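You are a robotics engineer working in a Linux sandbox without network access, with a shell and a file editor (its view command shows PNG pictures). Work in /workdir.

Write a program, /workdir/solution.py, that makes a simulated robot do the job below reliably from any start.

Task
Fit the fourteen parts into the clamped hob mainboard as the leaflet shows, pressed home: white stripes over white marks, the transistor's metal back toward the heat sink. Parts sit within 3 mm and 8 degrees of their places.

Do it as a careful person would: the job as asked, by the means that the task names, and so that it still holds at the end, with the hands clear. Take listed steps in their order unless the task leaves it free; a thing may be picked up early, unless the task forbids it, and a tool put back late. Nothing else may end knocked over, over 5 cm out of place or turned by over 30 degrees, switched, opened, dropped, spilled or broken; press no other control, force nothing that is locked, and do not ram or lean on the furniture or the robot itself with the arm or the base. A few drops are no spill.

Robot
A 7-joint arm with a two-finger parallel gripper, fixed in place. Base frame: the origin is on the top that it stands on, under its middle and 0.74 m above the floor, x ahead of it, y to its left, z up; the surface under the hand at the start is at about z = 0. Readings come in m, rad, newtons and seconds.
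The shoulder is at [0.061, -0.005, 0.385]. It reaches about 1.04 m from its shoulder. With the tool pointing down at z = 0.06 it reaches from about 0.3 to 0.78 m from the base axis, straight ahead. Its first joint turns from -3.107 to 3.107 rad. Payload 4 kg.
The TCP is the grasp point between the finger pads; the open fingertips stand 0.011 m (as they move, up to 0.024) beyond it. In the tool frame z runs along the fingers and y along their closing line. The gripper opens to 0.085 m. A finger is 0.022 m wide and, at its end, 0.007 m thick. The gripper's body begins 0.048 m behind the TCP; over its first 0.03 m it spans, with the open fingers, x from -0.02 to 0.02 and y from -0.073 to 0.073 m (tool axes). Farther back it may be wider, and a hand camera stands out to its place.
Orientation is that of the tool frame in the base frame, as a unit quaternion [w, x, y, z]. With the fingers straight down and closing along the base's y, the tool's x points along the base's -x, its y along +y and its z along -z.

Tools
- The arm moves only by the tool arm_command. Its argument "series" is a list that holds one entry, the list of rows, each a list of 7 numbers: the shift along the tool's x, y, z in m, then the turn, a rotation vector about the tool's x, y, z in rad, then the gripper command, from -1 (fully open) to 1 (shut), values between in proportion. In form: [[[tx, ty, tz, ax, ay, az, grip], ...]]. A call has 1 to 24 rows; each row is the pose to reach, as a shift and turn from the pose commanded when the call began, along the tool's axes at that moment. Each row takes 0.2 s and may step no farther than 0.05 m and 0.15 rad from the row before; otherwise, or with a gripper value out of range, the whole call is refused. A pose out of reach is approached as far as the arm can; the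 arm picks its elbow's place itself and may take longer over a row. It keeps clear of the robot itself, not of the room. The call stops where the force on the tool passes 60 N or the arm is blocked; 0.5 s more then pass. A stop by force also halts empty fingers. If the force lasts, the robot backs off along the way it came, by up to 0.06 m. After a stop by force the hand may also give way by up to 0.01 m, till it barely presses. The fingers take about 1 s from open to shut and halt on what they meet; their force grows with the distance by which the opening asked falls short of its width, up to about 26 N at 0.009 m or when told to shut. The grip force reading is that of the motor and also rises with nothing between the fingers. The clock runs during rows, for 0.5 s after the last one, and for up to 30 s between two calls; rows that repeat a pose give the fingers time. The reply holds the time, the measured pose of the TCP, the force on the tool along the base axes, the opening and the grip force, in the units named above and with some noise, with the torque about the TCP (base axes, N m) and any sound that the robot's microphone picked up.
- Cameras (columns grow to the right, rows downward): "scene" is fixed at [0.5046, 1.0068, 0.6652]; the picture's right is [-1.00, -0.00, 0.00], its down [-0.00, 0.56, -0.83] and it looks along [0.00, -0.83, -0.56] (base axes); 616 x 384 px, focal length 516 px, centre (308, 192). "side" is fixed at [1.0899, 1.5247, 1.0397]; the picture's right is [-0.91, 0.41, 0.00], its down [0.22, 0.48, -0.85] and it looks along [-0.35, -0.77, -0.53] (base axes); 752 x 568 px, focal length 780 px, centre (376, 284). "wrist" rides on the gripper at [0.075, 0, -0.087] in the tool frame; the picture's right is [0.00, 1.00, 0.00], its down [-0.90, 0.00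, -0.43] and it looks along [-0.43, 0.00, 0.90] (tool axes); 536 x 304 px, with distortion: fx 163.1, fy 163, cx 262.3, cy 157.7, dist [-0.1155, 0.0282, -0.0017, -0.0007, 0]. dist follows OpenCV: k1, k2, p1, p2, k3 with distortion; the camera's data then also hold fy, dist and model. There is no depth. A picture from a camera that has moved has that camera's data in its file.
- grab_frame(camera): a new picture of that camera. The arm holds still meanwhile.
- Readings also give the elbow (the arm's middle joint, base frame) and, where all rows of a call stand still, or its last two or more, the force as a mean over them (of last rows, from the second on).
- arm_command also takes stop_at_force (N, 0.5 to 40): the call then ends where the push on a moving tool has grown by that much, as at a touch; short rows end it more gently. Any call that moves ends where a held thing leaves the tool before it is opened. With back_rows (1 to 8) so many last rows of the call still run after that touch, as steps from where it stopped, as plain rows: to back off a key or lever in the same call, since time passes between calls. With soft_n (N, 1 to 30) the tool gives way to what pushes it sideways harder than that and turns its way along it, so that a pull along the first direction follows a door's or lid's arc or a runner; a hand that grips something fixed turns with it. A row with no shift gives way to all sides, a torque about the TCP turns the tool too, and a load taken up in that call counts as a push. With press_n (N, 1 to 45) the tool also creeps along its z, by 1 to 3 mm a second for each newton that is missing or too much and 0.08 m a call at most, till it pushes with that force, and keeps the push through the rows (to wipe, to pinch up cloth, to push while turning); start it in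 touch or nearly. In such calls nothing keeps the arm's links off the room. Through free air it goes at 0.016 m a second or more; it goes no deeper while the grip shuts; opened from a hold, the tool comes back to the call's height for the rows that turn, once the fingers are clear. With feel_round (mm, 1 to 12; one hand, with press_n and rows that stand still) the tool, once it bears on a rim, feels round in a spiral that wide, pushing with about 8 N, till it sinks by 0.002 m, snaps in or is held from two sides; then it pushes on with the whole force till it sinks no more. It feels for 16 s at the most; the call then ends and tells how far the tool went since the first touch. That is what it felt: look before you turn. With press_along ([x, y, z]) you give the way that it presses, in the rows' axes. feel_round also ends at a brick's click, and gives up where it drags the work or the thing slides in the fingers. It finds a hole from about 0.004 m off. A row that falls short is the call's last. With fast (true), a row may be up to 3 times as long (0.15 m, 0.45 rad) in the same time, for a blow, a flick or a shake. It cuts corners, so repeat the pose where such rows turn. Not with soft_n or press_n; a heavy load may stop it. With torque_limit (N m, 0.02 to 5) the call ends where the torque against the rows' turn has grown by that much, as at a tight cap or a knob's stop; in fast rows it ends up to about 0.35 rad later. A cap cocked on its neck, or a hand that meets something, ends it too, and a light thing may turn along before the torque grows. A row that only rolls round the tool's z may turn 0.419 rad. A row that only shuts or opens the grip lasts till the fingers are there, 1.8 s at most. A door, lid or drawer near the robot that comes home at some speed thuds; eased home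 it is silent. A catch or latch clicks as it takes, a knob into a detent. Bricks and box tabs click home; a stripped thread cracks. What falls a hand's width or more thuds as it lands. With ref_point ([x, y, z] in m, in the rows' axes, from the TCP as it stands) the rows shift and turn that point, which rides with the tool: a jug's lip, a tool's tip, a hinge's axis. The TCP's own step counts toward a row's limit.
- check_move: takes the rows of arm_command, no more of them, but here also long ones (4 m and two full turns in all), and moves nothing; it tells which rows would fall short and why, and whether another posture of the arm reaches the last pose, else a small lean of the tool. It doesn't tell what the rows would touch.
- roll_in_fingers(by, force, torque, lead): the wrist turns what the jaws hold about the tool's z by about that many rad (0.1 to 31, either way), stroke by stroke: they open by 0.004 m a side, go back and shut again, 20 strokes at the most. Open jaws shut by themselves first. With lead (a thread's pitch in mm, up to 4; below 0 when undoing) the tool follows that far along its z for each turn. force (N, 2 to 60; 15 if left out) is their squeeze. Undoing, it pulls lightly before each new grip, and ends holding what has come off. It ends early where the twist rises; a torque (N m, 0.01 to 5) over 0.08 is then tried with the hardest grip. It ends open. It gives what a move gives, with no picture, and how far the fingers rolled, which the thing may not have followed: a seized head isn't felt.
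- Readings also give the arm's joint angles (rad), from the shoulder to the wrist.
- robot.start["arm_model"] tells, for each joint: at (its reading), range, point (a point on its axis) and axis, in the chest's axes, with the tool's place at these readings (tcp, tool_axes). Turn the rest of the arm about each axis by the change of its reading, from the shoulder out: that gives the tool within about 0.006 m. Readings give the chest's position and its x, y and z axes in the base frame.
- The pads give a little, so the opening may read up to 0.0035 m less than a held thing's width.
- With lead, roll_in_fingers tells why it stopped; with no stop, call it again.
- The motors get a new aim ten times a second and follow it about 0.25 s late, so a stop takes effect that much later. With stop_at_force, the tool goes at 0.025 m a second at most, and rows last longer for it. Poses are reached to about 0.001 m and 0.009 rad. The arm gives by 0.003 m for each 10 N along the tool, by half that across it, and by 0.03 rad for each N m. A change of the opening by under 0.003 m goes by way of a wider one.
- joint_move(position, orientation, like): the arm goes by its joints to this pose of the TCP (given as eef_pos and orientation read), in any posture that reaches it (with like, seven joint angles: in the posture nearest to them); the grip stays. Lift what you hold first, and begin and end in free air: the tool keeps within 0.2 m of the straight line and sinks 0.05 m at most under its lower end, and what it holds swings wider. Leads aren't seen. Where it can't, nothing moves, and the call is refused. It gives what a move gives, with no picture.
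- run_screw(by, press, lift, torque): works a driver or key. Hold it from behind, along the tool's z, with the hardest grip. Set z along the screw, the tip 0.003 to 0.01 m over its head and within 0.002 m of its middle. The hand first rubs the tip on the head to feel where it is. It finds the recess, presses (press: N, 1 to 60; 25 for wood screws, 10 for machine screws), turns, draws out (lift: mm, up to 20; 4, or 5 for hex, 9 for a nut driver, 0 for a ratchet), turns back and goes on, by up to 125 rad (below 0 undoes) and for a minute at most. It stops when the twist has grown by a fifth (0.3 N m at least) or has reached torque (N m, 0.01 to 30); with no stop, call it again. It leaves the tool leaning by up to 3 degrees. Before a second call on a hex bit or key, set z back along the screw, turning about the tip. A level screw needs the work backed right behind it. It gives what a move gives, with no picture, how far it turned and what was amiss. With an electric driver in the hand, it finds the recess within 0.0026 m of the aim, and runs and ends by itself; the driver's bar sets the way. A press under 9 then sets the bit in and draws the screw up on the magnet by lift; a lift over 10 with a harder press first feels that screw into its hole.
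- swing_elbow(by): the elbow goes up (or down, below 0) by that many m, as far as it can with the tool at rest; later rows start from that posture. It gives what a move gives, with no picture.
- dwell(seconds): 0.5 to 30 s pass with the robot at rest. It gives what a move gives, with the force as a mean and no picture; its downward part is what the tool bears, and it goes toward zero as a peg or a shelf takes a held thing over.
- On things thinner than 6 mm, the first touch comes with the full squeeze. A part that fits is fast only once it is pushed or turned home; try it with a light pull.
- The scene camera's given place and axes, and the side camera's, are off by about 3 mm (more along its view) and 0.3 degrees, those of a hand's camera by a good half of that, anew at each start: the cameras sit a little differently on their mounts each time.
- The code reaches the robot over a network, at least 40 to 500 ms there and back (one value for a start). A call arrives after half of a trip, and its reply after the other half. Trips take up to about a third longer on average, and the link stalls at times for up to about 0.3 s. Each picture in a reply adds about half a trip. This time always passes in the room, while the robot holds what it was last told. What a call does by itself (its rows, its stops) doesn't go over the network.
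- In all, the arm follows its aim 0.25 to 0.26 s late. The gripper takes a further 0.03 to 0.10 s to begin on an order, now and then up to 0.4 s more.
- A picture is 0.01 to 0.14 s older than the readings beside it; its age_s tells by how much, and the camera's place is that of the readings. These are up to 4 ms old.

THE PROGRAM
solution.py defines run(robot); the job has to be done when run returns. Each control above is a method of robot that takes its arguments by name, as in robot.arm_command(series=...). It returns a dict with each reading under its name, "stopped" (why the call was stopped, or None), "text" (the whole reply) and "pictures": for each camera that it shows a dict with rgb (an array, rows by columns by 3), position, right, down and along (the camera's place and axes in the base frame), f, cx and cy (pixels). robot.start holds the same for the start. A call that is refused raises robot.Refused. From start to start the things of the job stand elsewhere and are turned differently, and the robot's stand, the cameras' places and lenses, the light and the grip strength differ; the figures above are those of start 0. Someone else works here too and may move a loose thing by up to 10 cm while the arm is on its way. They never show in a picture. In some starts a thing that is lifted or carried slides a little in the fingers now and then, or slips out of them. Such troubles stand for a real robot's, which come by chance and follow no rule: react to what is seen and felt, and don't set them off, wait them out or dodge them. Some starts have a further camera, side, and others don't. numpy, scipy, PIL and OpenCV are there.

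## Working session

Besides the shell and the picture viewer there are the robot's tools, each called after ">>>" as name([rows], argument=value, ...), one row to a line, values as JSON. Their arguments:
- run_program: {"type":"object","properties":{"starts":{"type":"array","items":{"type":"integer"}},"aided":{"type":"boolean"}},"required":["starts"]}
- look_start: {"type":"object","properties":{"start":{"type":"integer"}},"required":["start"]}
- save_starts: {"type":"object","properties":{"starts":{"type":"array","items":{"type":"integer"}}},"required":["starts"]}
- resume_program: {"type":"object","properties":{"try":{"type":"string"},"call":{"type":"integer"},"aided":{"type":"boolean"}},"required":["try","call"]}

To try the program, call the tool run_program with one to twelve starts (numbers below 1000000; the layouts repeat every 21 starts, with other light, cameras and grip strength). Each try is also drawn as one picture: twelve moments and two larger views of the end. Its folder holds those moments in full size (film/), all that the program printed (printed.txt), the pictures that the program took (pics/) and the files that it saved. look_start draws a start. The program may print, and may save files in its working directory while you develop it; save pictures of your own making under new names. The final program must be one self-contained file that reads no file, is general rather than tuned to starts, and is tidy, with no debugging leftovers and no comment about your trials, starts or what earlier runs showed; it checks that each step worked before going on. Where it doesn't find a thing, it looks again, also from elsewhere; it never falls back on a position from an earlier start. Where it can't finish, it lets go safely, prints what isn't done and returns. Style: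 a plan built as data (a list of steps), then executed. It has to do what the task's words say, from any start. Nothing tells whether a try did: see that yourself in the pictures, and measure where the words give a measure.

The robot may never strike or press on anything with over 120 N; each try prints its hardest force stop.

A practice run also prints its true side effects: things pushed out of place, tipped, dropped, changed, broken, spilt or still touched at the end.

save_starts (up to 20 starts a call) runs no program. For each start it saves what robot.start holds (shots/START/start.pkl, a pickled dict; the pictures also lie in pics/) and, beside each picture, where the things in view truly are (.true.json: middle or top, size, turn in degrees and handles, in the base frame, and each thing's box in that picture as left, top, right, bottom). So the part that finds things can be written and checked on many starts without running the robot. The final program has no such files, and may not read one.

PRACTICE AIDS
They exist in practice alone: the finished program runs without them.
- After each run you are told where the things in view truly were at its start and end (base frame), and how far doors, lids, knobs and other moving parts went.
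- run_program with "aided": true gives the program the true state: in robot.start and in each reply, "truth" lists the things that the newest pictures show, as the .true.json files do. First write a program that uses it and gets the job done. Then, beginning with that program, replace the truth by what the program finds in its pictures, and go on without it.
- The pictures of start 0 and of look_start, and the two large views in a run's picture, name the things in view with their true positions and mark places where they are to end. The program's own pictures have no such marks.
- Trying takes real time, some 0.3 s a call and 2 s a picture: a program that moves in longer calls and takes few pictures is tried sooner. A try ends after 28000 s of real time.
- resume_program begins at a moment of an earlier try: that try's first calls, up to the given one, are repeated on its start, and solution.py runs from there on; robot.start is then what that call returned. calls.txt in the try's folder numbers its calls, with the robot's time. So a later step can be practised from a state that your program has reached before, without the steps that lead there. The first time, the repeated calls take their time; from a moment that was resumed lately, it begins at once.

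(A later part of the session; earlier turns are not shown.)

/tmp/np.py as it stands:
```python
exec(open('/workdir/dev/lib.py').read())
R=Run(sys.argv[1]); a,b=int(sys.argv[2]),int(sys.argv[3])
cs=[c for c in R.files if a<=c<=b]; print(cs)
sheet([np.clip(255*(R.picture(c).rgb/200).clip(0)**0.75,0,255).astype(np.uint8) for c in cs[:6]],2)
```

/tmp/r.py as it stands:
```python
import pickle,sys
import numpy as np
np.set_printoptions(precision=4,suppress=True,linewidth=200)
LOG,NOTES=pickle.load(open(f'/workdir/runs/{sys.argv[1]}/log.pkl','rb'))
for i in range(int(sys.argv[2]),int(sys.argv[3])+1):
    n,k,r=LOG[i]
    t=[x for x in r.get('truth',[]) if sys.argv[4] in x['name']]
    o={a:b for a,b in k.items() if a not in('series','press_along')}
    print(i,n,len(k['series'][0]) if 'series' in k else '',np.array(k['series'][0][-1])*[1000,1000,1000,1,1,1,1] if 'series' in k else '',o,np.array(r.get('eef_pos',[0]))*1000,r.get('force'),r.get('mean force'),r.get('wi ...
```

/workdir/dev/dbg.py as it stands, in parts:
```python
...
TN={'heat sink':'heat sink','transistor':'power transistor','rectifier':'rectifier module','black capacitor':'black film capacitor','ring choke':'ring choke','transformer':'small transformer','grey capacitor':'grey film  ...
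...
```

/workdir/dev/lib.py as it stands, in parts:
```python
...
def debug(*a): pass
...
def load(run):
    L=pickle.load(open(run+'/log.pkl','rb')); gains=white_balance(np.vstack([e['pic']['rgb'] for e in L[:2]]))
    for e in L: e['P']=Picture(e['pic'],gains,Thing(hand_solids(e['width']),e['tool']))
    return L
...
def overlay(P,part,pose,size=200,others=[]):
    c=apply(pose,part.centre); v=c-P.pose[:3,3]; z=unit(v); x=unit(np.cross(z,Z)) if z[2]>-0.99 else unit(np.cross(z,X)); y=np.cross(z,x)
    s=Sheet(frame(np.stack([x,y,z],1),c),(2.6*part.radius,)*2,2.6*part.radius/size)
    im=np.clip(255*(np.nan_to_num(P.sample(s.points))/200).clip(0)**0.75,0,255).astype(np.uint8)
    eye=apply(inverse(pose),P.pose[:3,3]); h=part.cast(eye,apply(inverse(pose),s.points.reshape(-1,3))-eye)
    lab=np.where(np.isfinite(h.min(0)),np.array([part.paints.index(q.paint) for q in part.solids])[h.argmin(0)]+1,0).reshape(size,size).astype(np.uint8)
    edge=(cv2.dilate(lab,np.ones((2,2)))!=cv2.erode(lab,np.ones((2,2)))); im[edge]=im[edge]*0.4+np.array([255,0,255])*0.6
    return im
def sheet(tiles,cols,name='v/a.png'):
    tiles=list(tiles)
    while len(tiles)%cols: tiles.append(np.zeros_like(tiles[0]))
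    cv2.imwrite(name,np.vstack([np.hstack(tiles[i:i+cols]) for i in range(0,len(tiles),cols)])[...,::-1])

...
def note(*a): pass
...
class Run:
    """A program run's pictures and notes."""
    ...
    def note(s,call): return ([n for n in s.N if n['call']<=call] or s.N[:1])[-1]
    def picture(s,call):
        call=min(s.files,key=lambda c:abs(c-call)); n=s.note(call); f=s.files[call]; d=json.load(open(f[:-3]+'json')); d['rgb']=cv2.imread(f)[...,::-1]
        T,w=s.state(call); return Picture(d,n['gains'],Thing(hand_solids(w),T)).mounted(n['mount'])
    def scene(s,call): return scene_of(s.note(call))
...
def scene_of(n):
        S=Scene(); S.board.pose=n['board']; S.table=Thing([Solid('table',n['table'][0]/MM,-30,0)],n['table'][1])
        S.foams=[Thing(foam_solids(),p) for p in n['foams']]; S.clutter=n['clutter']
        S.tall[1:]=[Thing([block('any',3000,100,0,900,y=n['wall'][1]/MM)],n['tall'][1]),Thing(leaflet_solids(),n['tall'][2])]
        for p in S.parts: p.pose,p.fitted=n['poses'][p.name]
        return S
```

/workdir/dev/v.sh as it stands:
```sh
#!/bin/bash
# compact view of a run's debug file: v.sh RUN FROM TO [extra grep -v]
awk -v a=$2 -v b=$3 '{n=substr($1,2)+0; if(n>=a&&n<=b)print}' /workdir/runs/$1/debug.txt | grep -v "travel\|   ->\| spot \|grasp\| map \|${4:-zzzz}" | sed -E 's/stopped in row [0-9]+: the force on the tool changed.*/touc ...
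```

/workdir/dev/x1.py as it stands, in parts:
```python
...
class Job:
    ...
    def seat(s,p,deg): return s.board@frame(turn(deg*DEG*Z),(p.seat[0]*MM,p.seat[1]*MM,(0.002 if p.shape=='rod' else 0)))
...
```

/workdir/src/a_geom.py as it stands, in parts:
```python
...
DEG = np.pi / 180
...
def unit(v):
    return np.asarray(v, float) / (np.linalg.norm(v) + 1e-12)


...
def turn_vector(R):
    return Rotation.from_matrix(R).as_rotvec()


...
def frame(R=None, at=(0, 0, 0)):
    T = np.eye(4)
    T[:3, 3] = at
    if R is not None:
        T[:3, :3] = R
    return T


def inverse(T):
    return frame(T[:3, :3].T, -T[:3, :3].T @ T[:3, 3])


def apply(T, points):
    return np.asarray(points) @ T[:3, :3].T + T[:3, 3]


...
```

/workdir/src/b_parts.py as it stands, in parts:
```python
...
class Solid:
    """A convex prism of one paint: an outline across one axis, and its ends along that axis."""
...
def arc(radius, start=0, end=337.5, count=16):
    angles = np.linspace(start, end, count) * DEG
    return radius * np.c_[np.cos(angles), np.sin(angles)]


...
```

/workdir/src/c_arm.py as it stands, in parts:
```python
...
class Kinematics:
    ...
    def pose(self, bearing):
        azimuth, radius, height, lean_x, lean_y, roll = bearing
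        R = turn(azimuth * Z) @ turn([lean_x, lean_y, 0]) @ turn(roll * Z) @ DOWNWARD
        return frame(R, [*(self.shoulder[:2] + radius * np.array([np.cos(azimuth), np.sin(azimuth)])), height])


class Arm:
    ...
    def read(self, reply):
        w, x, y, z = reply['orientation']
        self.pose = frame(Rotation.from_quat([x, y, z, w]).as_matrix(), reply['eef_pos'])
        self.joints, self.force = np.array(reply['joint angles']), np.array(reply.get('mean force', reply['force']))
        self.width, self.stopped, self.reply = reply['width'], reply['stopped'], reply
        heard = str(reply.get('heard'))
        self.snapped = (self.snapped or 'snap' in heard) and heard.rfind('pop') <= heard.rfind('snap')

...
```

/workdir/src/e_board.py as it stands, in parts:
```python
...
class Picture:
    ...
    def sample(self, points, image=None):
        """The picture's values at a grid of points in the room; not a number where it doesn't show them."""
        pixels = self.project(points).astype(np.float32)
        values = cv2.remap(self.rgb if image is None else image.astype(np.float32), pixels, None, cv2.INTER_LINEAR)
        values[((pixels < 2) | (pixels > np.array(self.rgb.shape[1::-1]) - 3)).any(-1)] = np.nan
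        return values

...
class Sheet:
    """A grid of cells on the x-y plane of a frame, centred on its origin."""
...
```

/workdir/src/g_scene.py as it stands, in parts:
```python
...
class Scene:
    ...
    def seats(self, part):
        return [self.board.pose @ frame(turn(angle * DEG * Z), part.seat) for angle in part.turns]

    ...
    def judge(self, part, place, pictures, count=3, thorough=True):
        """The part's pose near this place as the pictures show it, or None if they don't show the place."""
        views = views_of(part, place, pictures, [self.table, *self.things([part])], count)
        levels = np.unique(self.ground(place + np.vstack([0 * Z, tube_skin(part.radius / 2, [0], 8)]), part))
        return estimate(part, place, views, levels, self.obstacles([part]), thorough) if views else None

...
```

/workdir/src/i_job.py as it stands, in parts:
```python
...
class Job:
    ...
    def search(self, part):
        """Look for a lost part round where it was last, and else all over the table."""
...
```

View /workdir/v/a.png

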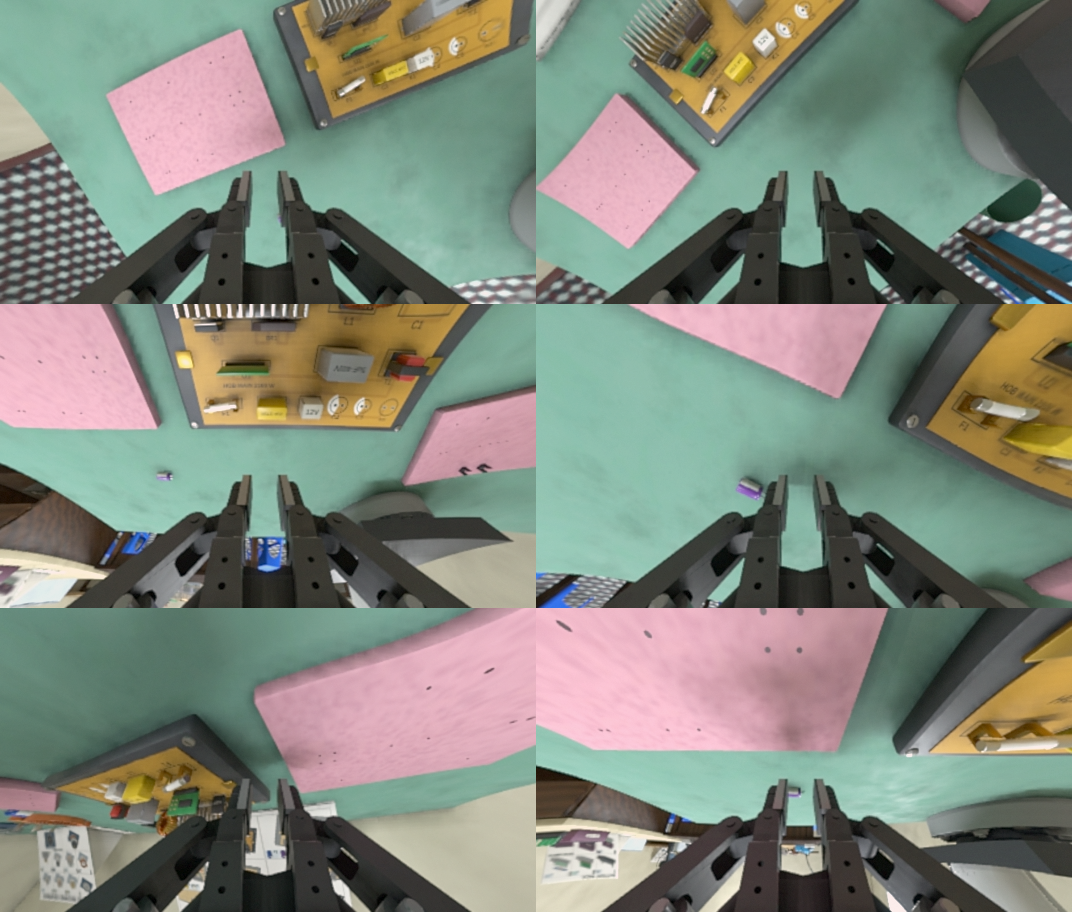

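```bash
cd /workdir && dev/v.sh 014_start2 315 402 "slide\|NO TRAVEL\|DETOUR\|NO VIEW" | head -40; python3 /tmp/r.py 014_start2 326 358 relay | cut -c1-20,60-260 | sed -E 's/  +/ /g' | grep -v grab; python3 /tmp/np.py 014_start2 340 356
```

```text
#327 inspect relay 3 (0.59,0.73,0.021,True,'at [170.1,-73,22.7] up [0.12,0.02,0.99] yaw -171','ERR [1.7,0.6,-0.3] dyaw 179 tilt 7/0')
#327 move relay set_down 6.3 2.8 0.019 0.004 [[-1,0,0],[0,0.7,-0.8]] at [285,105,8] up [0,-1,0] yaw 90
#329 hover 0.547 0.026 0.027
#330 descend 19.309 [-0.2 -0.5 19.3] 0.004 True
#331 descend 3 [ 1. -0.3 2.8] 0.004 True
#332 descend 0 [-0.8 -0.1 -0. ] 0.004 True
#333 descend 0 [-0.8 -0.1 0.1] 0.004 True
#334 shut 0.02 0.019 [-0.402 0.819 -0.227] [0.15 0.26 0.09]
#339 descend 2 [-1.2 -0. 17.9] 0.013 False
#339 down [-0.998 -0.147 17.696] [-0.8 1. 0.1] touch
#352 inspect relay 3 (0.22,0.47,0.028,False,'at [286.6,100.9,14] up [0,0,1] yaw -96','ERR [-6.4,0.7,-8] dyaw -1 tilt 0/15')
#352 move relay plug_in 11.4 3.8 0.019 0.004 [[1,0,0],[0,-0.3,-1]] at [4,-42,28] up [0,0,1] yaw 0
#354 hover 0.291 0.026 0.027
#355 descend 19.456 [ 0.3 0.2 19.5] 0.014 True
#356 descend 3 [ 1. -1.9 6.7] 0.013 False
#356 early [ 0.722 -1.792 6.638] [-0.4 0.5 1.9]
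#357 TROUBLE the fingers met something
#364 inspect relay 3 (0.2,0.45,0.026,False,'at [287.4,100.5,14] up [0,0,1] yaw -95','ERR [-7.2,1.2,-8] dyaw -1 tilt 0/15')
#364 TROUBLE it is not where it seemed to be
#382 inspect relay 3 (0.28,0.55,0.038,False,'at [281.9,100.5,14] up [0,0,1] yaw -88','ERR [-1.7,1.1,-8] dyaw 5 tilt 0/15')
#382 move relay plug_in 11.4 3.8 0.019 0.004 [[-1,0,0],[0,0.3,-1]] at [4,-42,28] up [0,0,1] yaw 180
#384 hover 0.539 0.026 0.027
#385 descend 19.456 [ 0.6 -0.5 19.3] 0.004 True
#386 descend 3 [-0. 0.4 6.4] 0.002 False
#386 early [0.018 0.421 6.438] [0.6 0.3 0.5]
#387 TROUBLE the fingers met something
#395 inspect relay 3 (0.26,0.44,0.035,False,'at [279.5,101.2,14] up [0,0,1] yaw -100','ERR [0.7,0.4,-8] dyaw -7 tilt 0/15')
#395 move relay plug_in 11.1 3.8 0.019 0.004 [[1,0,0],[0,0.3,-1]] at [4,-42,28] up [0,0,1] yaw 180
#398 hover 0.731 0.027 0.027
#399 descend 19.456 [ 0. 0.7 19.6] 0.006 True
#400 descend 3 [-0.3 0.7 5.6] 0.006 False
#400 early [-0.243 0.612 5.538] [0.1 0.4 0.8]
#401 TROUBLE the fingers met something
327 arm_command 10 [.1239 0.1105 0.3647] {} [ -39.2 -225.2 66.6] [-0.1, 0.0, 0.9] [-0.08, -0.16, -0.51] 0.0269 None None [([-0.041, -0.209, 0.02], 0, -171.0)]
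329 arm_command 3 [4 0.3647] {'stop_at_force': 3} [ -39.5 -226.7 61.5] [0.5, 0.4, 0.9] None 0.0269 None None [([-0.041, -0.209, 0.02], 0, -171.0)]
330 arm_command 6 [1 0. 0.3647] {'stop_at_force': 3} [ -38.3 -226.5 45. ] [-0.2, 0.2, 0.4] None 0.0269 None None [([-0.041, -0.209, 0.02], 0, -171.0)]
331 arm_command 2 [1 0.3647] {'stop_at_force': 3} [ -40.1 -226.3 42.2] [-0.4, -0.3, 0.3] None 0.0269 None None [([-0.041, -0.209, 0.02], 0, -171.0)]
332 arm_command 2 [ 0. 0.3647] {'stop_at_force': 3} [ -40.1 -226.3 42.3] [0.3, -0.8, -0.6] None 0.0269 None None [([-0.041, -0.209, 0.02], 0, -171.0)]
333 arm_command 2 [0 42.5] [-0.5, 1.0, 0.4] [0.15, 0.26, 0.09] 0.02 None None [([-0.041, -0.209, 0.02], 1, -168.0)]
334 arm_command 4 [- 0. 1. ] {} [ -38.7 -225.6 66.5] [0.0, -0.2, -1.6] None 0.0192 None None [([-0.039, -0.209, 0.044], 5, -169.0)]
335 arm_command 22 [.9197 1.3948 1. ] {} [ -96.1 -325.4 88. ] [0.6, 0.4, 1.2] None 0.0186 None None [([-0.102, -0.329, 0.06], 39, 110.0)]
336 arm_command 16 [.6446 0.2784 1. ] {} [-135. -386.5 42.9] [1.6, 0.6, 15.0] [1.97, 0.28, 14.23] 0.0202 None None [([-0.151, -0.385, 0.019], 16, 85.0)]
337 arm_command 1 [0 42.9] [1.9, 0.6, 14.2] [1.29, 0.11, 14.27] 0.0202 None None [([-0.151, -0.385, 0.018], 16, 85.0)]
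338 arm_command 6 [- 0. 1. ] {'stop_at_force': 2} [-135.4 -386.5 42.8] [-0.8, 1.0, 0.1] None 0.0202 None stopped in row 2: the force on the tool changed by [([-0.151, -0.385, 0.019], 16, 85.0)]
339 arm_command 3 [0 1. ] {} [-134.9 -384.6 42.9] [1.3, -0.8, 1.5] [0.18, -0.84, 0.83] 0.0202 None None [([-0.151, -0.383, 0.019], 15, 85.0)]
340 arm_command 1 [0 0.3129] {} [-135. -384.6 42.1] [-0.5, 0.0, -0.3] [0.13, -0.28, -0.04] 0.0289 None None [([-0.15, -0.383, 0.019], 15, 85.0)]
341 arm_command 2 [ 0. 0.3129] {} [-135.4 -384.3 52.1] [1.0, -0.4, 0.3] None 0.0289 None None [([-0.15, -0.383, 0.019], 15, 85.0)]
342 arm_command 22 [.7468 1.2084 0.5294] {} [-167.4 -429.4 89.9] [0.3, 0.4, -0.1] None 0.02 None None [([-0.15, -0.383, 0.019], 15, 85.0)]
343 arm_command 12 [. 0.6647 0.5294] {} [-184.9 -454.6 37.3] [-0.4, -0.2, -0.1] [0.21, -0.17, -0.14] 0.02 None None [([-0.15, -0.383, 0.019], 15, 85.0)]
345 arm_command 22 [.3499 -1.8982 0.5294] {} [-194.7 -428.6 81.2] [0.3, 0.5, -1.0] None 0.02 None None [([-0.15, -0.383, 0.019], 15, 85.0)]
346 arm_command 22 [ -2.2501 0.5294] {} [-202.8 -399.5 87.2] [0.1, -0.8, 0.5] None 0.02 None None [([-0.15, -0.383, 0.019], 15, 85.0)]
347 arm_command 16 [.1377 -0.8438 0.5294] {} [-204.7 -385.8 43.4] [-0.2, 0.8, 0.3] [0.13, -0.02, 0.11] 0.02 None None [([-0.15, -0.383, 0.019], 15, 85.0)]
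349 arm_command 22 [.0662 1.9791 0.5294] {} [-130.4 -351.8 84.2] [0.0, -0.6, -0.8] None 0.02 None None [([-0.15, -0.383, 0.019], 15, 85.0)]
350 arm_command 9 [ 0.3987 0.5294] {} [-115.1 -342.8 44.3] [-0.4, 0.2, -0.9] [0.08, -0.04, -0.1] 0.02 None None [([-0.15, -0.383, 0.019], 15, 85.0)]
352 arm_command 14 [.3245 0.4612 0.3647] {} [-162.1 -380.3 57. ] [-0.3, -0.2, 0.2] [0.12, 0.07, -0.54] 0.0266 None None [([-0.15, -0.383, 0.019], 15, 85.0)]
354 arm_command 3 [ 0. 0.3647] {'stop_at_force': 3} [-161.5 -381.3 52.7] [0.1, 0.6, -0.6] None 0.0266 None None [([-0.15, -0.383, 0.019], 15, 85.0)]
355 arm_command 6 [ 0. 0.3647] {'stop_at_force': 3} [-160.8 -383.5 39.9] [-0.4, 0.5, 1.9] None 0.0266 None stopped in row 6: the force on the tool changed by [([-0.15, -0.383, 0.018], 15, 86.0)]
356 arm_command 4 [ 0. 0.3647] {} [-161.3 -384.4 64.5] [0.2, -1.3, -0.4] None 0.0266 None None [([-0.15, -0.383, 0.019], 15, 86.0)]
357 arm_command 19 [.2527 -0.8887 0.5294] {} [-103.2 -329.9 50.6] [-0.7, -0.1, 0.3] [0.27, -0.11, 0.0] 0.0202 None None [([-0.15, -0.383, 0.019], 15, 86.0)]
[345, 349, 352, 354]
```

View /workdir/v/a.png

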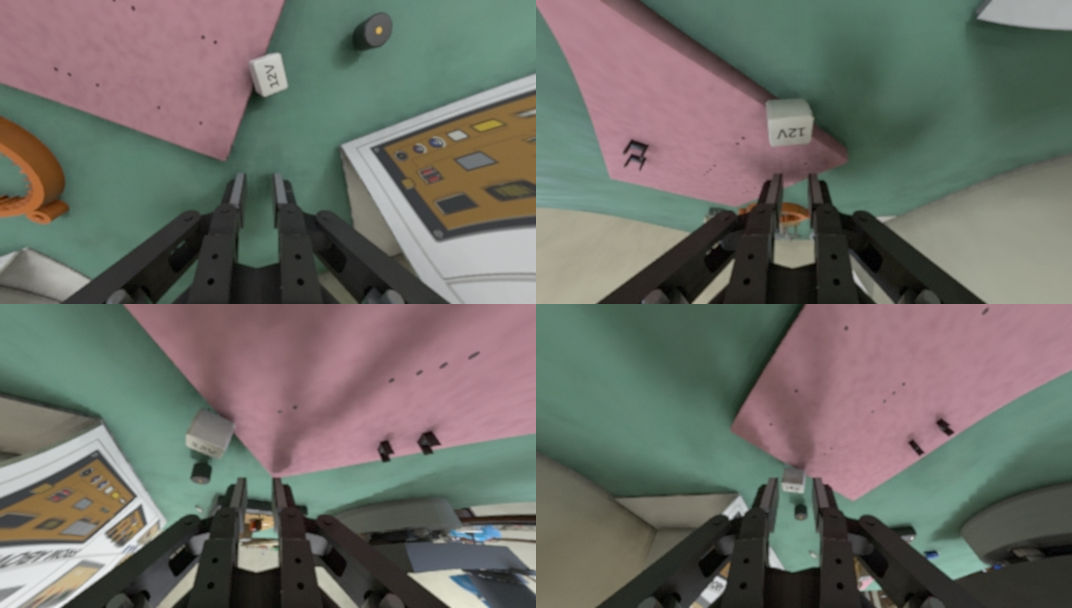

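```bash
cd /workdir && python3 /tmp/np.py 014_start2 316 330; cat > /tmp/f.py <<'EOF'
import pickle,sys
LOG,NOTES=pickle.load(open(f'/workdir/runs/{sys.argv[1]}/log.pkl','rb'))
seen=[]
for i,(n,k,r) in enumerate(LOG):
    for t in r.get('truth',[]):
        if 'pink' in t['name']:
            c=(tuple(t['centre']),t['yaw'],t['tilt'],tuple(t['size']))
            if c not in seen: seen.append(c); print(i,c)
EOF
python3 /tmp/f.py 014_start2; python3 /tmp/f.py 014_start0;  python3 /tmp/f.py 014_start12
```

```text
[321, 324, 327, 329]
0 ((0.385, -0.277, 0.007), 180.0, 0, (0.19, 0.146, 0.014))
9 ((-0.138, -0.236, 0.012), -164.0, 0, (0.19, 0.146, 0.024))
95 ((0.385, -0.277, 0.007), -180.0, 0, (0.19, 0.146, 0.014))
304 ((-0.137, -0.236, 0.012), -164.0, 0, (0.19, 0.146, 0.024))
305 ((-0.137, -0.235, 0.012), -164.0, 0, (0.19, 0.146, 0.024))
334 ((-0.135, -0.234, 0.029), -164.0, 4, (0.19, 0.146, 0.024))
335 ((-0.158, -0.245, 0.054), 122.0, 36, (0.19, 0.146, 0.024))
336 ((-0.218, -0.31, 0.012), 135.0, 0, (0.19, 0.146, 0.024))
339 ((-0.218, -0.309, 0.012), 136.0, 0, (0.19, 0.146, 0.024))
0 ((0.716, 0.253, 0.007), -135.0, 0, (0.19, 0.146, 0.014))
6 ((0.313, -0.076, 0.012), -117.0, 0, (0.19, 0.146, 0.024))
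94 ((0.715, 0.253, 0.007), -135.0, 0, (0.19, 0.146, 0.014))
147 ((0.312, -0.076, 0.012), -117.0, 0, (0.19, 0.146, 0.024))
148 ((0.312, -0.077, 0.012), -117.0, 0, (0.19, 0.146, 0.024))
326 ((0.312, -0.078, 0.012), -118.0, 0, (0.19, 0.146, 0.024))
0 ((0.535, -0.327, 0.007), 180.0, 0, (0.19, 0.146, 0.014))
6 ((-0.022, -0.288, 0.012), -163.0, 0, (0.19, 0.146, 0.024))
```

View /workdir/v/a.png

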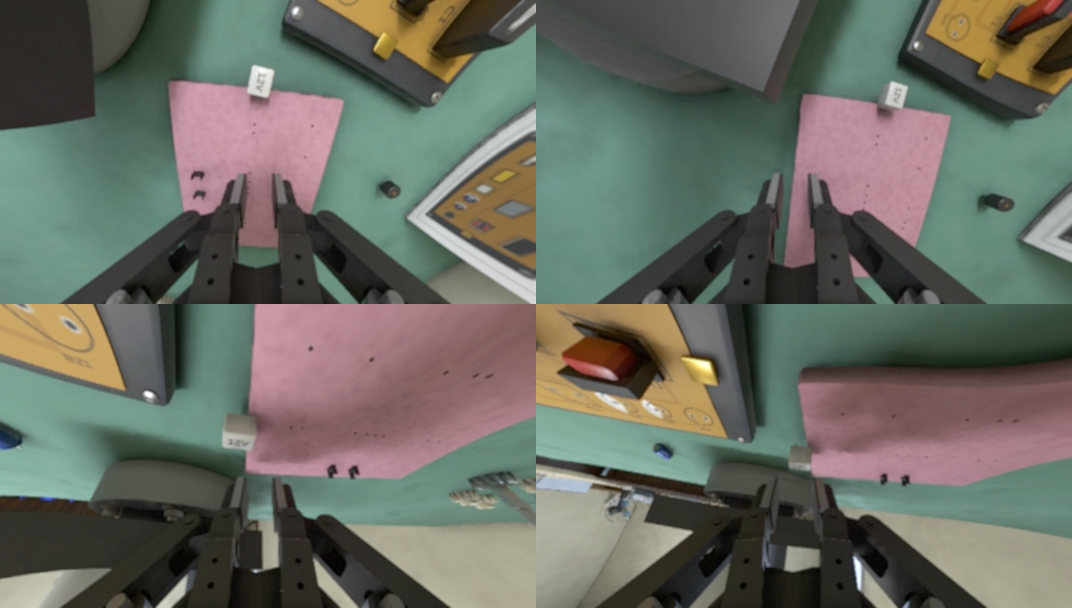

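```bash
cd /workdir && for s in 8 12; do awk '/move buzzer plug_in/{f=1} f' runs/014_start$s/debug.txt | grep -E "move|touch|firm|pressed|slide|top |inhand|TROUBLE|inspect" | sed -E 's/([0-9]\.[0-9]{2})[0-9]+/\1/g; s/, /,/g; s/  +/ /g' | cut -c1-150; done | grep -v "slide" | head -90
```

```text
#523 move buzzer plug_in 7.6 1.2 0.01 0.00 [[0.7,-0.7,0.0],[0.4,0.5,-0.8]] at [93.0,-42.0,27.0] up [0.0,0.0,1.0] yaw 0
#536 inhand buzzer [-0.4 0.2 -0.6] dyaw 4 tilt 1 toolz [ 0. 0.6 -0.8] match 0.27
#539 touch [-0.7 -0.5 8.2] True
#541 pressed [-0.8 -0.5 6.1] [ 0.1 -0.4 6.5] -0.11 False
#562 top touch [0.5 0.2 5. ] True 0
#563 top press 10 [ 0.6 -0.1 -0.2] [ 0.48 -1.37 6.34] True
#573 inspect purple can 3 (0.65,0.8,0.09,False,'at [-223.8,-189.9,6.0] up [-0.27,0.96,0.0] yaw -3','ERR [-0.9,-0.2,-0.0] dyaw 0 tilt 89/90')
#573 move purple can plug_in 7.7 1.4 0.01 0.00 [[-1.0,-0.3,0.0],[0.2,-0.6,-0.8]] at [64.0,-42.0,30.6] up [0.0,0.0,1.0] yaw 0
#584 inhand purple can [-0.4 0. -0.3] dyaw 15 tilt 1 toolz [ 0. 0.6 -0.8] match 0.22
#587 touch [-0.4 0.2 7.6] True
#590 pressed [-0.4 0.2 7.7] [-0.2 -0.3 8.2] -0.08 False
#605 top touch [-0.7 -0.8 0. ] False 0
#606 TROUBLE it did not snap home
#615 inspect purple can 3 (0.5,0.68,0.05,False,'at [66.4,-63.1,26.1] up [0.69,0.73,0.0] yaw 14','ERR [-0.6,-0.4,0.0] dyaw 0 tilt 89/90')
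#615 move purple can set_down 4.5 2.9 0.02 0.00 [[-0.0,-0.0,-1.0],[-0.2,-1.0,0.0]] at [-105.0,-135.0,6.0] up [0.0,1.0,0.0] yaw 14
#638 inspect purple can 3 (0.64,0.82,0.13,False,'at [-105.2,-133.1,6.0] up [-0.29,0.96,0.0] yaw 16','ERR [-0.9,0.6,0.0] dyaw 0 tilt 89/90')
#638 move purple can plug_in 7.7 1.4 0.01 0.00 [[-1.0,-0.3,0.0],[0.2,-0.6,-0.8]] at [64.0,-42.0,30.6] up [0.0,0.0,1.0] yaw 0
#652 inhand purple can [ 0.2 -0.4 -0.7] dyaw 17 tilt 1 toolz [ 0. 0.6 -0.8] match 0.25
#655 touch [-0.6 0.3 6.7] True
#657 pressed [-1.4 0.9 6.4] [ 0.2 -1.5 8.1] -0.02 False
#675 top touch [ 1.2 -1.2 4.8] True 0
#676 top press 10 [ 1.7 -1.3 -0.3] [-1.11 0.05 6.63] True
#690 inspect blue can 3 (0.49,0.76,0.04,False,'at [-28.7,92.1,7.4] up [-0.26,-0.97,0.0] yaw -143','ERR [-1.3,-0.8,0.5] dyaw 0 tilt 89/90')
#690 move blue can set_down 8.0 3.7 0.01 0.00 [[-1.0,0.3,-0.0],[0.3,1.0,-0.0]] at [-45.0,-135.0,7.4] up [-0.26,-0.97,0.0] yaw -179
#715 inspect blue can 3 (0.59,0.72,0.09,False,'at [-46.1,-134.9,7.4] up [-0.21,-0.98,0.0] yaw -179','ERR [-0.5,0.2,0.4] dyaw 0 tilt 89/90')
#715 move blue can plug_in 7.8 1.6 0.01 0.00 [[1.0,-0.2,0.0],[0.1,0.6,-0.8]] at [36.0,-42.0,32.6] up [0.0,0.0,1.0] yaw 0
#727 inhand blue can [-0.1 0.3 -0.2] dyaw -12 tilt 0 toolz [-0. 0.6 -0.8] match 0.32
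#730 touch [-0.1 -1.2 6.6] True
#735 pressed [-0.1 -1.2 6.6] [ 0.8 -0.6 8.4] 0.09 False
#756 top touch [ 1. -0.6 -0.2] False 0
#757 TROUBLE it did not snap home
#765 inspect blue can 3 (0.46,0.61,0.06,False,'at [33.3,-64.7,27.4] up [-0.23,0.97,0.0] yaw 15','ERR [-0.4,0.2,0.4] dyaw 0 tilt 89/90')
#765 move blue can plug_in 8.4 2.0 0.01 0.00 [[-1.0,-0.2,0.0],[0.1,-0.5,-0.9]] at [36.0,-42.0,32.6] up [0.0,0.0,1.0] yaw 0
#779 inhand blue can [-0.2 0.1 -1.1] dyaw 13 tilt 1 toolz [-0. 0.5 -0.9] match 0.16
#782 touch [ 0.9 -0.5 6.7] True
#787 pressed [ 0.4 -0.5 6. ] [-0.1 0.1 8.3] -0.07 False
#800 pressed [-0.3 0.2 6.2] [-0. 1. 7.8] -0.01 False
#818 top touch [ 0.6 -0.1 4.9] True 0
#819 top press 10 [ 0.1 0.2 -0.2] [-1.58 0.71 6.91] True
#594 move buzzer plug_in 7.4 1.2 0.01 0.00 [[-1.0,0.0,0.0],[-0.0,-0.6,-0.8]] at [93.0,-42.0,27.0] up [0.0,0.0,1.0] yaw 0
#608 inhand buzzer [ 0.6 -0.3 0.1] dyaw -1 tilt 2 toolz [-0. 0.6 -0.8] match 0.71
#611 touch [0. 0.2 5.7] True
#616 pressed [-0.1 0.2 5.2] [-0.9 0.3 8.2] 0.06 False
#633 top touch [-0.2 -1.1 5.4] True 0
#634 top press 10 [ 0.6 -0.9 -0. ] [0.83 0.61 5.81] True
#647 inspect purple can 3 (0.62,0.76,0.07,False,'at [-165.3,-155.9,5.9] up [-0.25,0.97,0.0] yaw 103','ERR [-0.2,0.1,-0.0] dyaw -1 tilt 89/90')
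#647 move purple can plug_in 7.2 1.4 0.01 0.00 [[-1.0,-0.2,0.0],[0.2,-0.6,-0.8]] at [64.0,-42.0,30.5] up [0.0,0.0,1.0] yaw 0
#661 inhand purple can [0.3 0.2 0.1] dyaw 13 tilt 0 toolz [-0. 0.6 -0.8] match 0.31
#664 touch [-0.5 -1. 7.9] True
#668 pressed [-0.5 -1.1 7.9] [-0. 0.5 8.2] -0.05 False
#684 top touch [ 0.4 -0.6 -1.2] False 0
#685 TROUBLE it did not snap home
#693 inspect purple can 3 (0.44,0.68,0.13,False,'at [66.8,-45.9,26.0] up [-0.32,0.95,0.0] yaw 28','ERR [0.1,0.0,0.0] dyaw 0 tilt 89/90')
#693 move purple can set_down 5.6 2.4 0.01 0.00 [[0.9,0.3,-0.0],[0.3,-0.9,0.3]] at [195.0,105.0,6.0] up [-0.32,0.95,0.0] yaw 78
#705 TROUBLE it slipped out of the fingers
#722 inspect purple can 3 (0.39,0.55,0.19,False,'at [62.3,90.2,6.0] up [-0.99,-0.11,0.0] yaw 84','ERR [0.9,-0.2,0.1] dyaw 61 tilt 89/90')
#722 move purple can set_down 5.4 3.2 0.02 0.00 [[-0.0,-0.0,-1.0],[1.0,0.1,0.0]] at [195.0,105.0,6.0] up [-1.0,0.0,0.0] yaw -179
#745 inspect purple can 3 (0.47,0.58,0.20,False,'at [197.0,103.4,5.9] up [-0.99,-0.14,0.0] yaw 88','ERR [-0.8,0.6,0.0] dyaw 269 tilt 89/90')
#745 move purple can plug_in 8.4 1.9 0.01 0.00 [[0.1,-1.0,0.0],[0.6,0.1,-0.8]] at [64.0,-42.0,30.5] up [0.0,0.0,1.0] yaw 0
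#760 inhand purple can [ 0. -0.3 0.6] dyaw 8 tilt 1 toolz [ 0. 0.6 -0.8] match 0.40
#763 touch [ 0.3 -0.6 7. ] True
#765 pressed [ 0. -0.5 5.2] [ 1.5 -0.6 6.7] -0.04 False
#787 top touch [0.8 0.3 5.4] True 0
#788 top press 10 [ 0.7 -0.2 -0.2] [-0.39 0.66 6.15] True
#797 inspect blue can 3 (0.55,0.75,0.09,False,'at [-51.4,-95.5,7.4] up [-0.26,-0.97,0.0] yaw 23','ERR [0.8,0.9,0.5] dyaw 0 tilt 89/90')
#797 move blue can set_down 3.3 1.1 0.03 0.00 [[0.0,0.0,1.0],[0.9,0.4,0.0]] at [-105.0,-135.0,7.5] up [-1.0,0.0,0.0] yaw -179
#808 TROUBLE the fingers did not shut on it as they should
#816 inspect blue can 3 (0.57,0.74,0.07,False,'at [-45.7,-98.4,7.4] up [-0.25,-0.97,0.0] yaw 27','ERR [0.9,0.7,0.4] dyaw -1 tilt 89/90')
#816 move blue can set_down 3.8 1.6 0.03 0.00 [[0.0,0.0,1.0],[0.5,0.9,0.0]] at [-105.0,-135.0,7.5] up [-0.71,-0.71,0.0] yaw 105
#838 inspect blue can 3 (0.55,0.67,0.15,False,'at [-103.5,-132.4,7.4] up [-0.86,-0.51,0.0] yaw 106','ERR [1.1,0.0,0.5] dyaw 0 tilt 89/90')
#838 move blue can plug_in 8.3 2.3 0.01 0.00 [[-0.5,0.9,-0.0],[0.6,0.4,-0.7]] at [36.0,-42.0,32.6] up [0.0,0.0,1.0] yaw 0
#851 inhand blue can [-0. -0.5 -1.3] dyaw -15 tilt 0 toolz [ 0. -0.7 -0.7] match 0.26
#854 touch [-0.6 0.1 8.3] True
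#860 pressed [-1.2 -2.6 3.4] [-0.3 0.3 8.5] 0.06 False
#878 top touch [-1. -0.1 5.9] True 0
#879 top press 10 [-0. -0.1 2.9] [1.08 0.14 7.66] False
#880 top press 14 [ 1.5 -0.7 -0.3] [0.42 0.31 8.17] True
```

```bash
cd /workdir && cat > /tmp/c.py <<'EOF'
exec(open('/workdir/dev/lib.py').read())
# can insertions: truth of the part relative to its seat, call by call
R=Run(sys.argv[1]); a,b=int(sys.argv[2]),int(sys.argv[3]); S=R.scene(a); p=[p for p in S.parts if sys.argv[4] in p.name][0]; seat=S.seats(p)[0]
for i in range(a,b+1):
    n,k,r=R.L[i]
    if n=='grab_frame': continue
    t=[x for x in r.get('truth',[]) if x['name']==TN[p.name]]
    o={a:b for a,b in k.items() if a not in('series','press_along')}
    print(i,list(o.items()),'tool',(apply(inverse(seat),r['eef_pos'])*1000).round(1),'F',(np.array(r['force'])@seat[:3,:3]).round(1),'w',r['width'],r.get('heard') or '',[((apply(inverse(seat),x['centre'])-p.centre)*1000).round().astype(int).tolist()+[x['tilt'],round((x['yaw']-np.arctan2(seat[1,0],seat[0,0])/DEG+180)%360-180)] for x in t])
EOF
python3 /tmp/c.py 014_start2 629 668 buzzer | sed -E 's/  +/ /g'
```

```text
629 [('stop_at_force', 3)] tool [-4.2 16.9 44. ] F [0.1 0.3 0.6] w 0.0155 [[0, 0, 17, 3, 15]]
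630 [('stop_at_force', 3)] tool [-4.9 16.5 36.2] F [-0.5 -0.9 0.8] w 0.0155 [[-1, -1, 9, 3, 15]]
631 [('stop_at_force', 2.5)] tool [-4.1 17.7 33.2] F [-0.6 0.1 0.8] w 0.0155 [[0, 1, 6, 4, 15]]
632 [] tool [-4.2 17.6 33. ] F [1.2 1.9 2.4] w 0.0155 [[0, 1, 6, 4, 15]]
633 [] tool [-4.2 17.7 32.9] F [0.4 1.6 3.2] w 0.0155 [[0, 1, 6, 4, 15]]
634 [('press_n', 9)] tool [-4.3 17.7 32.6] F [-0.4 0.4 9.2] w 0.0155 [[0, 1, 5, 3, 15]]
635 [] tool [-4.2 17.8 32.8] F [-0.6 -0.6 3.9] w 0.0155 [[0, 1, 6, 4, 15]]
636 [] tool [-4.3 17.6 33.1] F [-0.4 -0.1 1.1] w 0.0155 [[0, 1, 6, 4, 15]]
637 [('press_n', 2.5)] tool [-4.3 17.6 32.9] F [-0.1 0.9 2.7] w 0.0155 [[0, 1, 6, 4, 15]]
638 [('press_n', 2.5)] tool [-5.3 17.4 33. ] F [0.7 1.7 3. ] w 0.0155 [[-2, 1, 6, 4, 15]]
639 [('press_n', 2.5)] tool [-6.8 16.5 33.2] F [1.8 0.2 2.9] w 0.0155 [[-3, 0, 6, 4, 15]]
640 [('press_n', 2.5)] tool [-6.1 17.1 33.1] F [-0.5 -0.9 3.3] w 0.0155 [[-2, 0, 6, 4, 15]]
641 [('press_n', 2.5)] tool [-5.3 17.6 33. ] F [-0.4 -0. 3.8] w 0.0155 [[-2, 1, 6, 4, 15]]
642 [('press_n', 2.5)] tool [-4.1 16.1 32.5] F [ 1. -0.5 2.8] w 0.0155 [[0, -1, 6, 3, 15]]
643 [('press_n', 2.5)] tool [-4.2 16. 32.6] F [1.8 1.9 3.1] w 0.0155 [[0, -1, 6, 3, 15]]
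644 [('press_n', 2.5)] tool [-4.1 15.9 32.6] F [-0.1 3.4 2.1] w 0.0155 [[0, -1, 5, 3, 15]]
645 [] tool [-4. 15.9 32.5] F [-0.8 1.4 2.9] w 0.0155 [[0, -1, 5, 3, 15]]
646 [] tool [-4.1 16.1 32.4] F [0.7 0.5 2.4] w 0.0155 [[0, -1, 5, 3, 15]]
647 [('press_n', 9)] tool [-3.9 16.2 32. ] F [-0.7 -0. 8.2] w 0.0155 [[0, -1, 5, 3, 15]]
648 [] tool [-3.9 16.1 32.2] F [0.6 0.7 4.4] w 0.0155 [[0, -1, 5, 3, 15]]
649 [] tool [-3.9 16.2 32.2] F [ 0.5 -1.3 3.7] w 0.0155 [[0, -1, 5, 3, 15]]
650 [] tool [-3.9 16.1 32.5] F [ 0.8 -0.8 1.7] w 0.0155 [[0, -1, 5, 3, 15]]
651 [] tool [-3.9 16.1 32.4] F [0.3 0.2 1.9] w 0.0155 [[0, -1, 5, 3, 15]]
652 [('press_n', 2.5)] tool [-4.1 16.2 32.3] F [ 0.7 -0.1 2.7] w 0.0155 [[0, -1, 5, 3, 15]]
653 [('press_n', 2.5)] tool [-4.9 16.1 32.8] F [2.4 0.9 1.3] w 0.0155 [[-1, -1, 6, 3, 15]]
654 [('press_n', 2.5)] tool [-4.9 16.2 32.7] F [1. 0.8 3.4] w 0.0155 [[-1, -1, 6, 3, 15]]
655 [('press_n', 2.5)] tool [-4. 16.1 32.5] F [-0.8 0.1 2.3] w 0.0155 [[0, -1, 5, 3, 15]]
656 [('press_n', 2.5)] tool [-2.9 16.4 32.6] F [-1.3 -0.7 3.1] w 0.0155 [[1, -1, 5, 3, 15]]
657 [('press_n', 2.5)] tool [-2.3 16.4 32.4] F [-2.1 -1.2 3.3] w 0.0155 [[2, -1, 5, 3, 15]]
658 [('press_n', 2.5)] tool [-2. 16.4 32.5] F [-2.4 -2.3 3.4] w 0.0155 [[2, -1, 5, 3, 15]]
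659 [] tool [-1.1 16.3 33.4] F [ 0.2 -0.4 0. ] w 0.0155 [[3, -1, 6, 3, 15]]
660 [] tool [-1.2 16.2 33.3] F [-0.8 -0.2 0.2] w 0.0208 [[-3, 17, 4, 90, 15]]
661 [] tool [-1.5 16.2 49.3] F [ 0.3 0.2 -1. ] w 0.0208 [[-3, 17, 4, 90, 15]]
662 [] tool [-0.2 5.5 86.6] F [ 0. -0.2 0.8] w 0.0001 [[-3, 17, 4, 90, 15]]
663 [] tool [ 1.9 -3.6 57.2] F [-0.3 -0.1 0.6] w 0.0001 [[-3, 17, 4, 90, 15]]
664 [] tool [ 1.9 -3.5 57.4] F [-0. 0.1 0.4] w 0.0001 [[-3, 17, 4, 90, 15]]
665 [('stop_at_force', 3)] tool [-0.5 -3.9 58.5] F [ 0.5 -0.4 0.2] w 0.0001 [[-3, 17, 4, 90, 15]]
666 [('stop_at_force', 3)] tool [ 0.7 -4.1 50.7] F [-0.2 -0. 0.1] w 0.0001 [[-3, 17, 4, 90, 15]]
667 [('stop_at_force', 2.5)] tool [ 0.3 -3.9 40.3] F [-0. 0.4 0.6] w 0.0001 [[-3, 17, 4, 90, 15]]
668 [] tool [-0.6 -4.5 59.4] F [ 0.5 0.2 -0.1] w 0.0001 [[-3, 17, 4, 90, 15]]
```

```bash
cd /workdir && cat > /tmp/ov.py <<'EOF'
exec(open('/workdir/dev/lib.py').read())
tiles=[]
for run,call in (('014_start8',573),('014_start8',715),('014_start12',745),('014_start12',838)):
    R=Run(run); n=R.note(call); S=scene_of(n); p=[p for p in S.parts if p.name==n['part']][0]
    for m in n['pics'][:3]:
        P=R.picture(m[0])
        c=apply(p.pose,p.centre); v=c-P.pose[:3,3]; z=unit(v); x=unit(np.cross(z,Z)); y=np.cross(z,x)
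        s=Sheet(frame(np.stack([x,y,z],1),c),(2.6*p.radius,)*2,2.6*p.radius/200)
        tiles+=[np.clip(255*(np.nan_to_num(P.sample(s.points))/200).clip(0)**0.75,0,255).astype(np.uint8),overlay(P,p,p.pose)]
sheet(tiles,6)
EOF
python3 /tmp/ov.py
```

```text
(no output)
```

View /workdir/v/a.png

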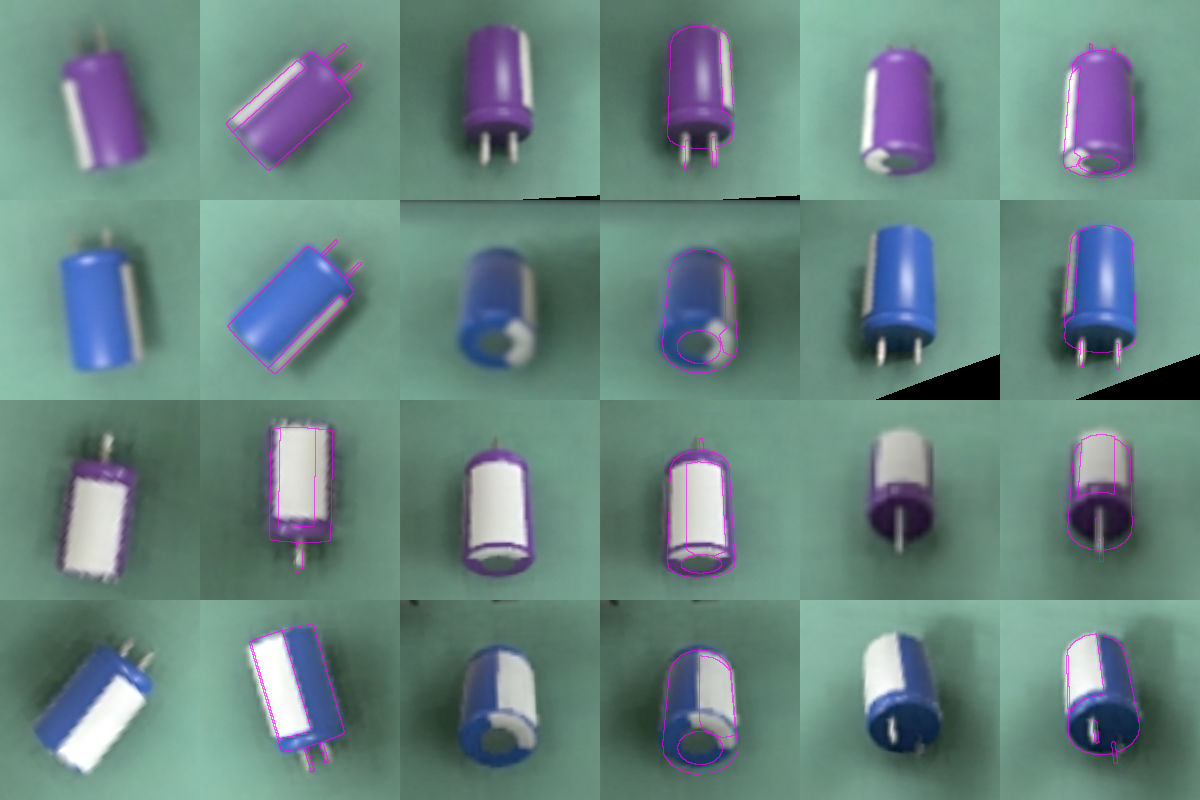

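```bash
cd /workdir && cat dev/ed.py && cat > /tmp/can.py <<'EOF'
exec(open('/workdir/dev/lib.py').read())
import re
from multiprocessing import Pool
half=float(sys.argv[1]); low=float(sys.argv[2])
def can_capacitor(paint, radius, height):
    stripe = np.vstack([arc(radius + 0.2, 180-half, 180+half, 6), arc(0.62*radius, 180+half, 180-half, 2)])
    return [Solid(paint, arc(radius), 0, height), Solid('white', stripe, low, height + 0.05), Solid('any', arc(0.6 * radius), 1, height + 0.1)]
def one(run):
    R=Run(run); out=[]; txt=open(f'runs/{run}/debug.txt').read()
    for i,n in enumerate(R.N):
        if n['kind']=='inspect' and ' can' in n['part'] and i+1<len(R.N) and R.N[i+1]['kind']=='inhand':
            S=scene_of(n); p=[p for p in S.parts if p.name==n['part']][0]; old=p.pose
            m=re.search(r'#%d inhand .* dyaw (-?\d+)'%R.N[i+1]['call'],txt)
            g=S.judge(p,apply(p.pose,p.middle),[R.picture(m[0]) for m in n['pics']],5)
            d=turn_vector(old[:3,:3].T@g.pose[:3,:3])[2]/DEG
            out.append('%s %d %s true %s new %.0f fit %.2f match %.2f lead %.2f'%(run[-7:],n['call'],p.name,m and m.group(1),d,g.fit,g.match,g.lead))
    return out
with Pool(2) as pool:
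    for o in pool.imap(one,['014_start0','014_start2','014_start8','014_start12']): print('\n'.join(o))
EOF
python3 /tmp/can.py 47 4
```

```text
def sub(f,a,b,n=1):
    f='/workdir/'+f; s=open(f).read(); assert s.count(a)>=1,(f,a); open(f,'w').write(s.replace(a,b,n))
def between(f,a,b,new):
    f='/workdir/'+f; s=open(f).read(); i=s.index(a); j=s.index(b,i) if b else len(s); open(f,'w').write(s[:i]+new+s[j:])
_start0 574 purple can true 13 new 16 fit 0.64 match 0.77 lead 0.12
_start0 649 blue can true -13 new -14 fit 0.66 match 0.77 lead 0.14
_start2 755 purple can true 14 new 17 fit 0.62 match 0.71 lead 0.12
_start2 819 blue can true -5 new -6 fit 0.52 match 0.63 lead 0.26
_start8 573 purple can true 15 new 16 fit 0.66 match 0.80 lead 0.12
_start8 638 purple can true 17 new 17 fit 0.64 match 0.81 lead 0.14
_start8 715 blue can true -12 new -17 fit 0.60 match 0.73 lead 0.09
_start8 765 blue can true 13 new 14 fit 0.47 match 0.63 lead 0.07
start12 647 purple can true 13 new 15 fit 0.62 match 0.76 lead 0.09
start12 745 purple can true 8 new 11 fit 0.57 match 0.74 lead 0.23
start12 838 blue can true -15 new -13 fit 0.57 match 0.72 lead 0.24
```

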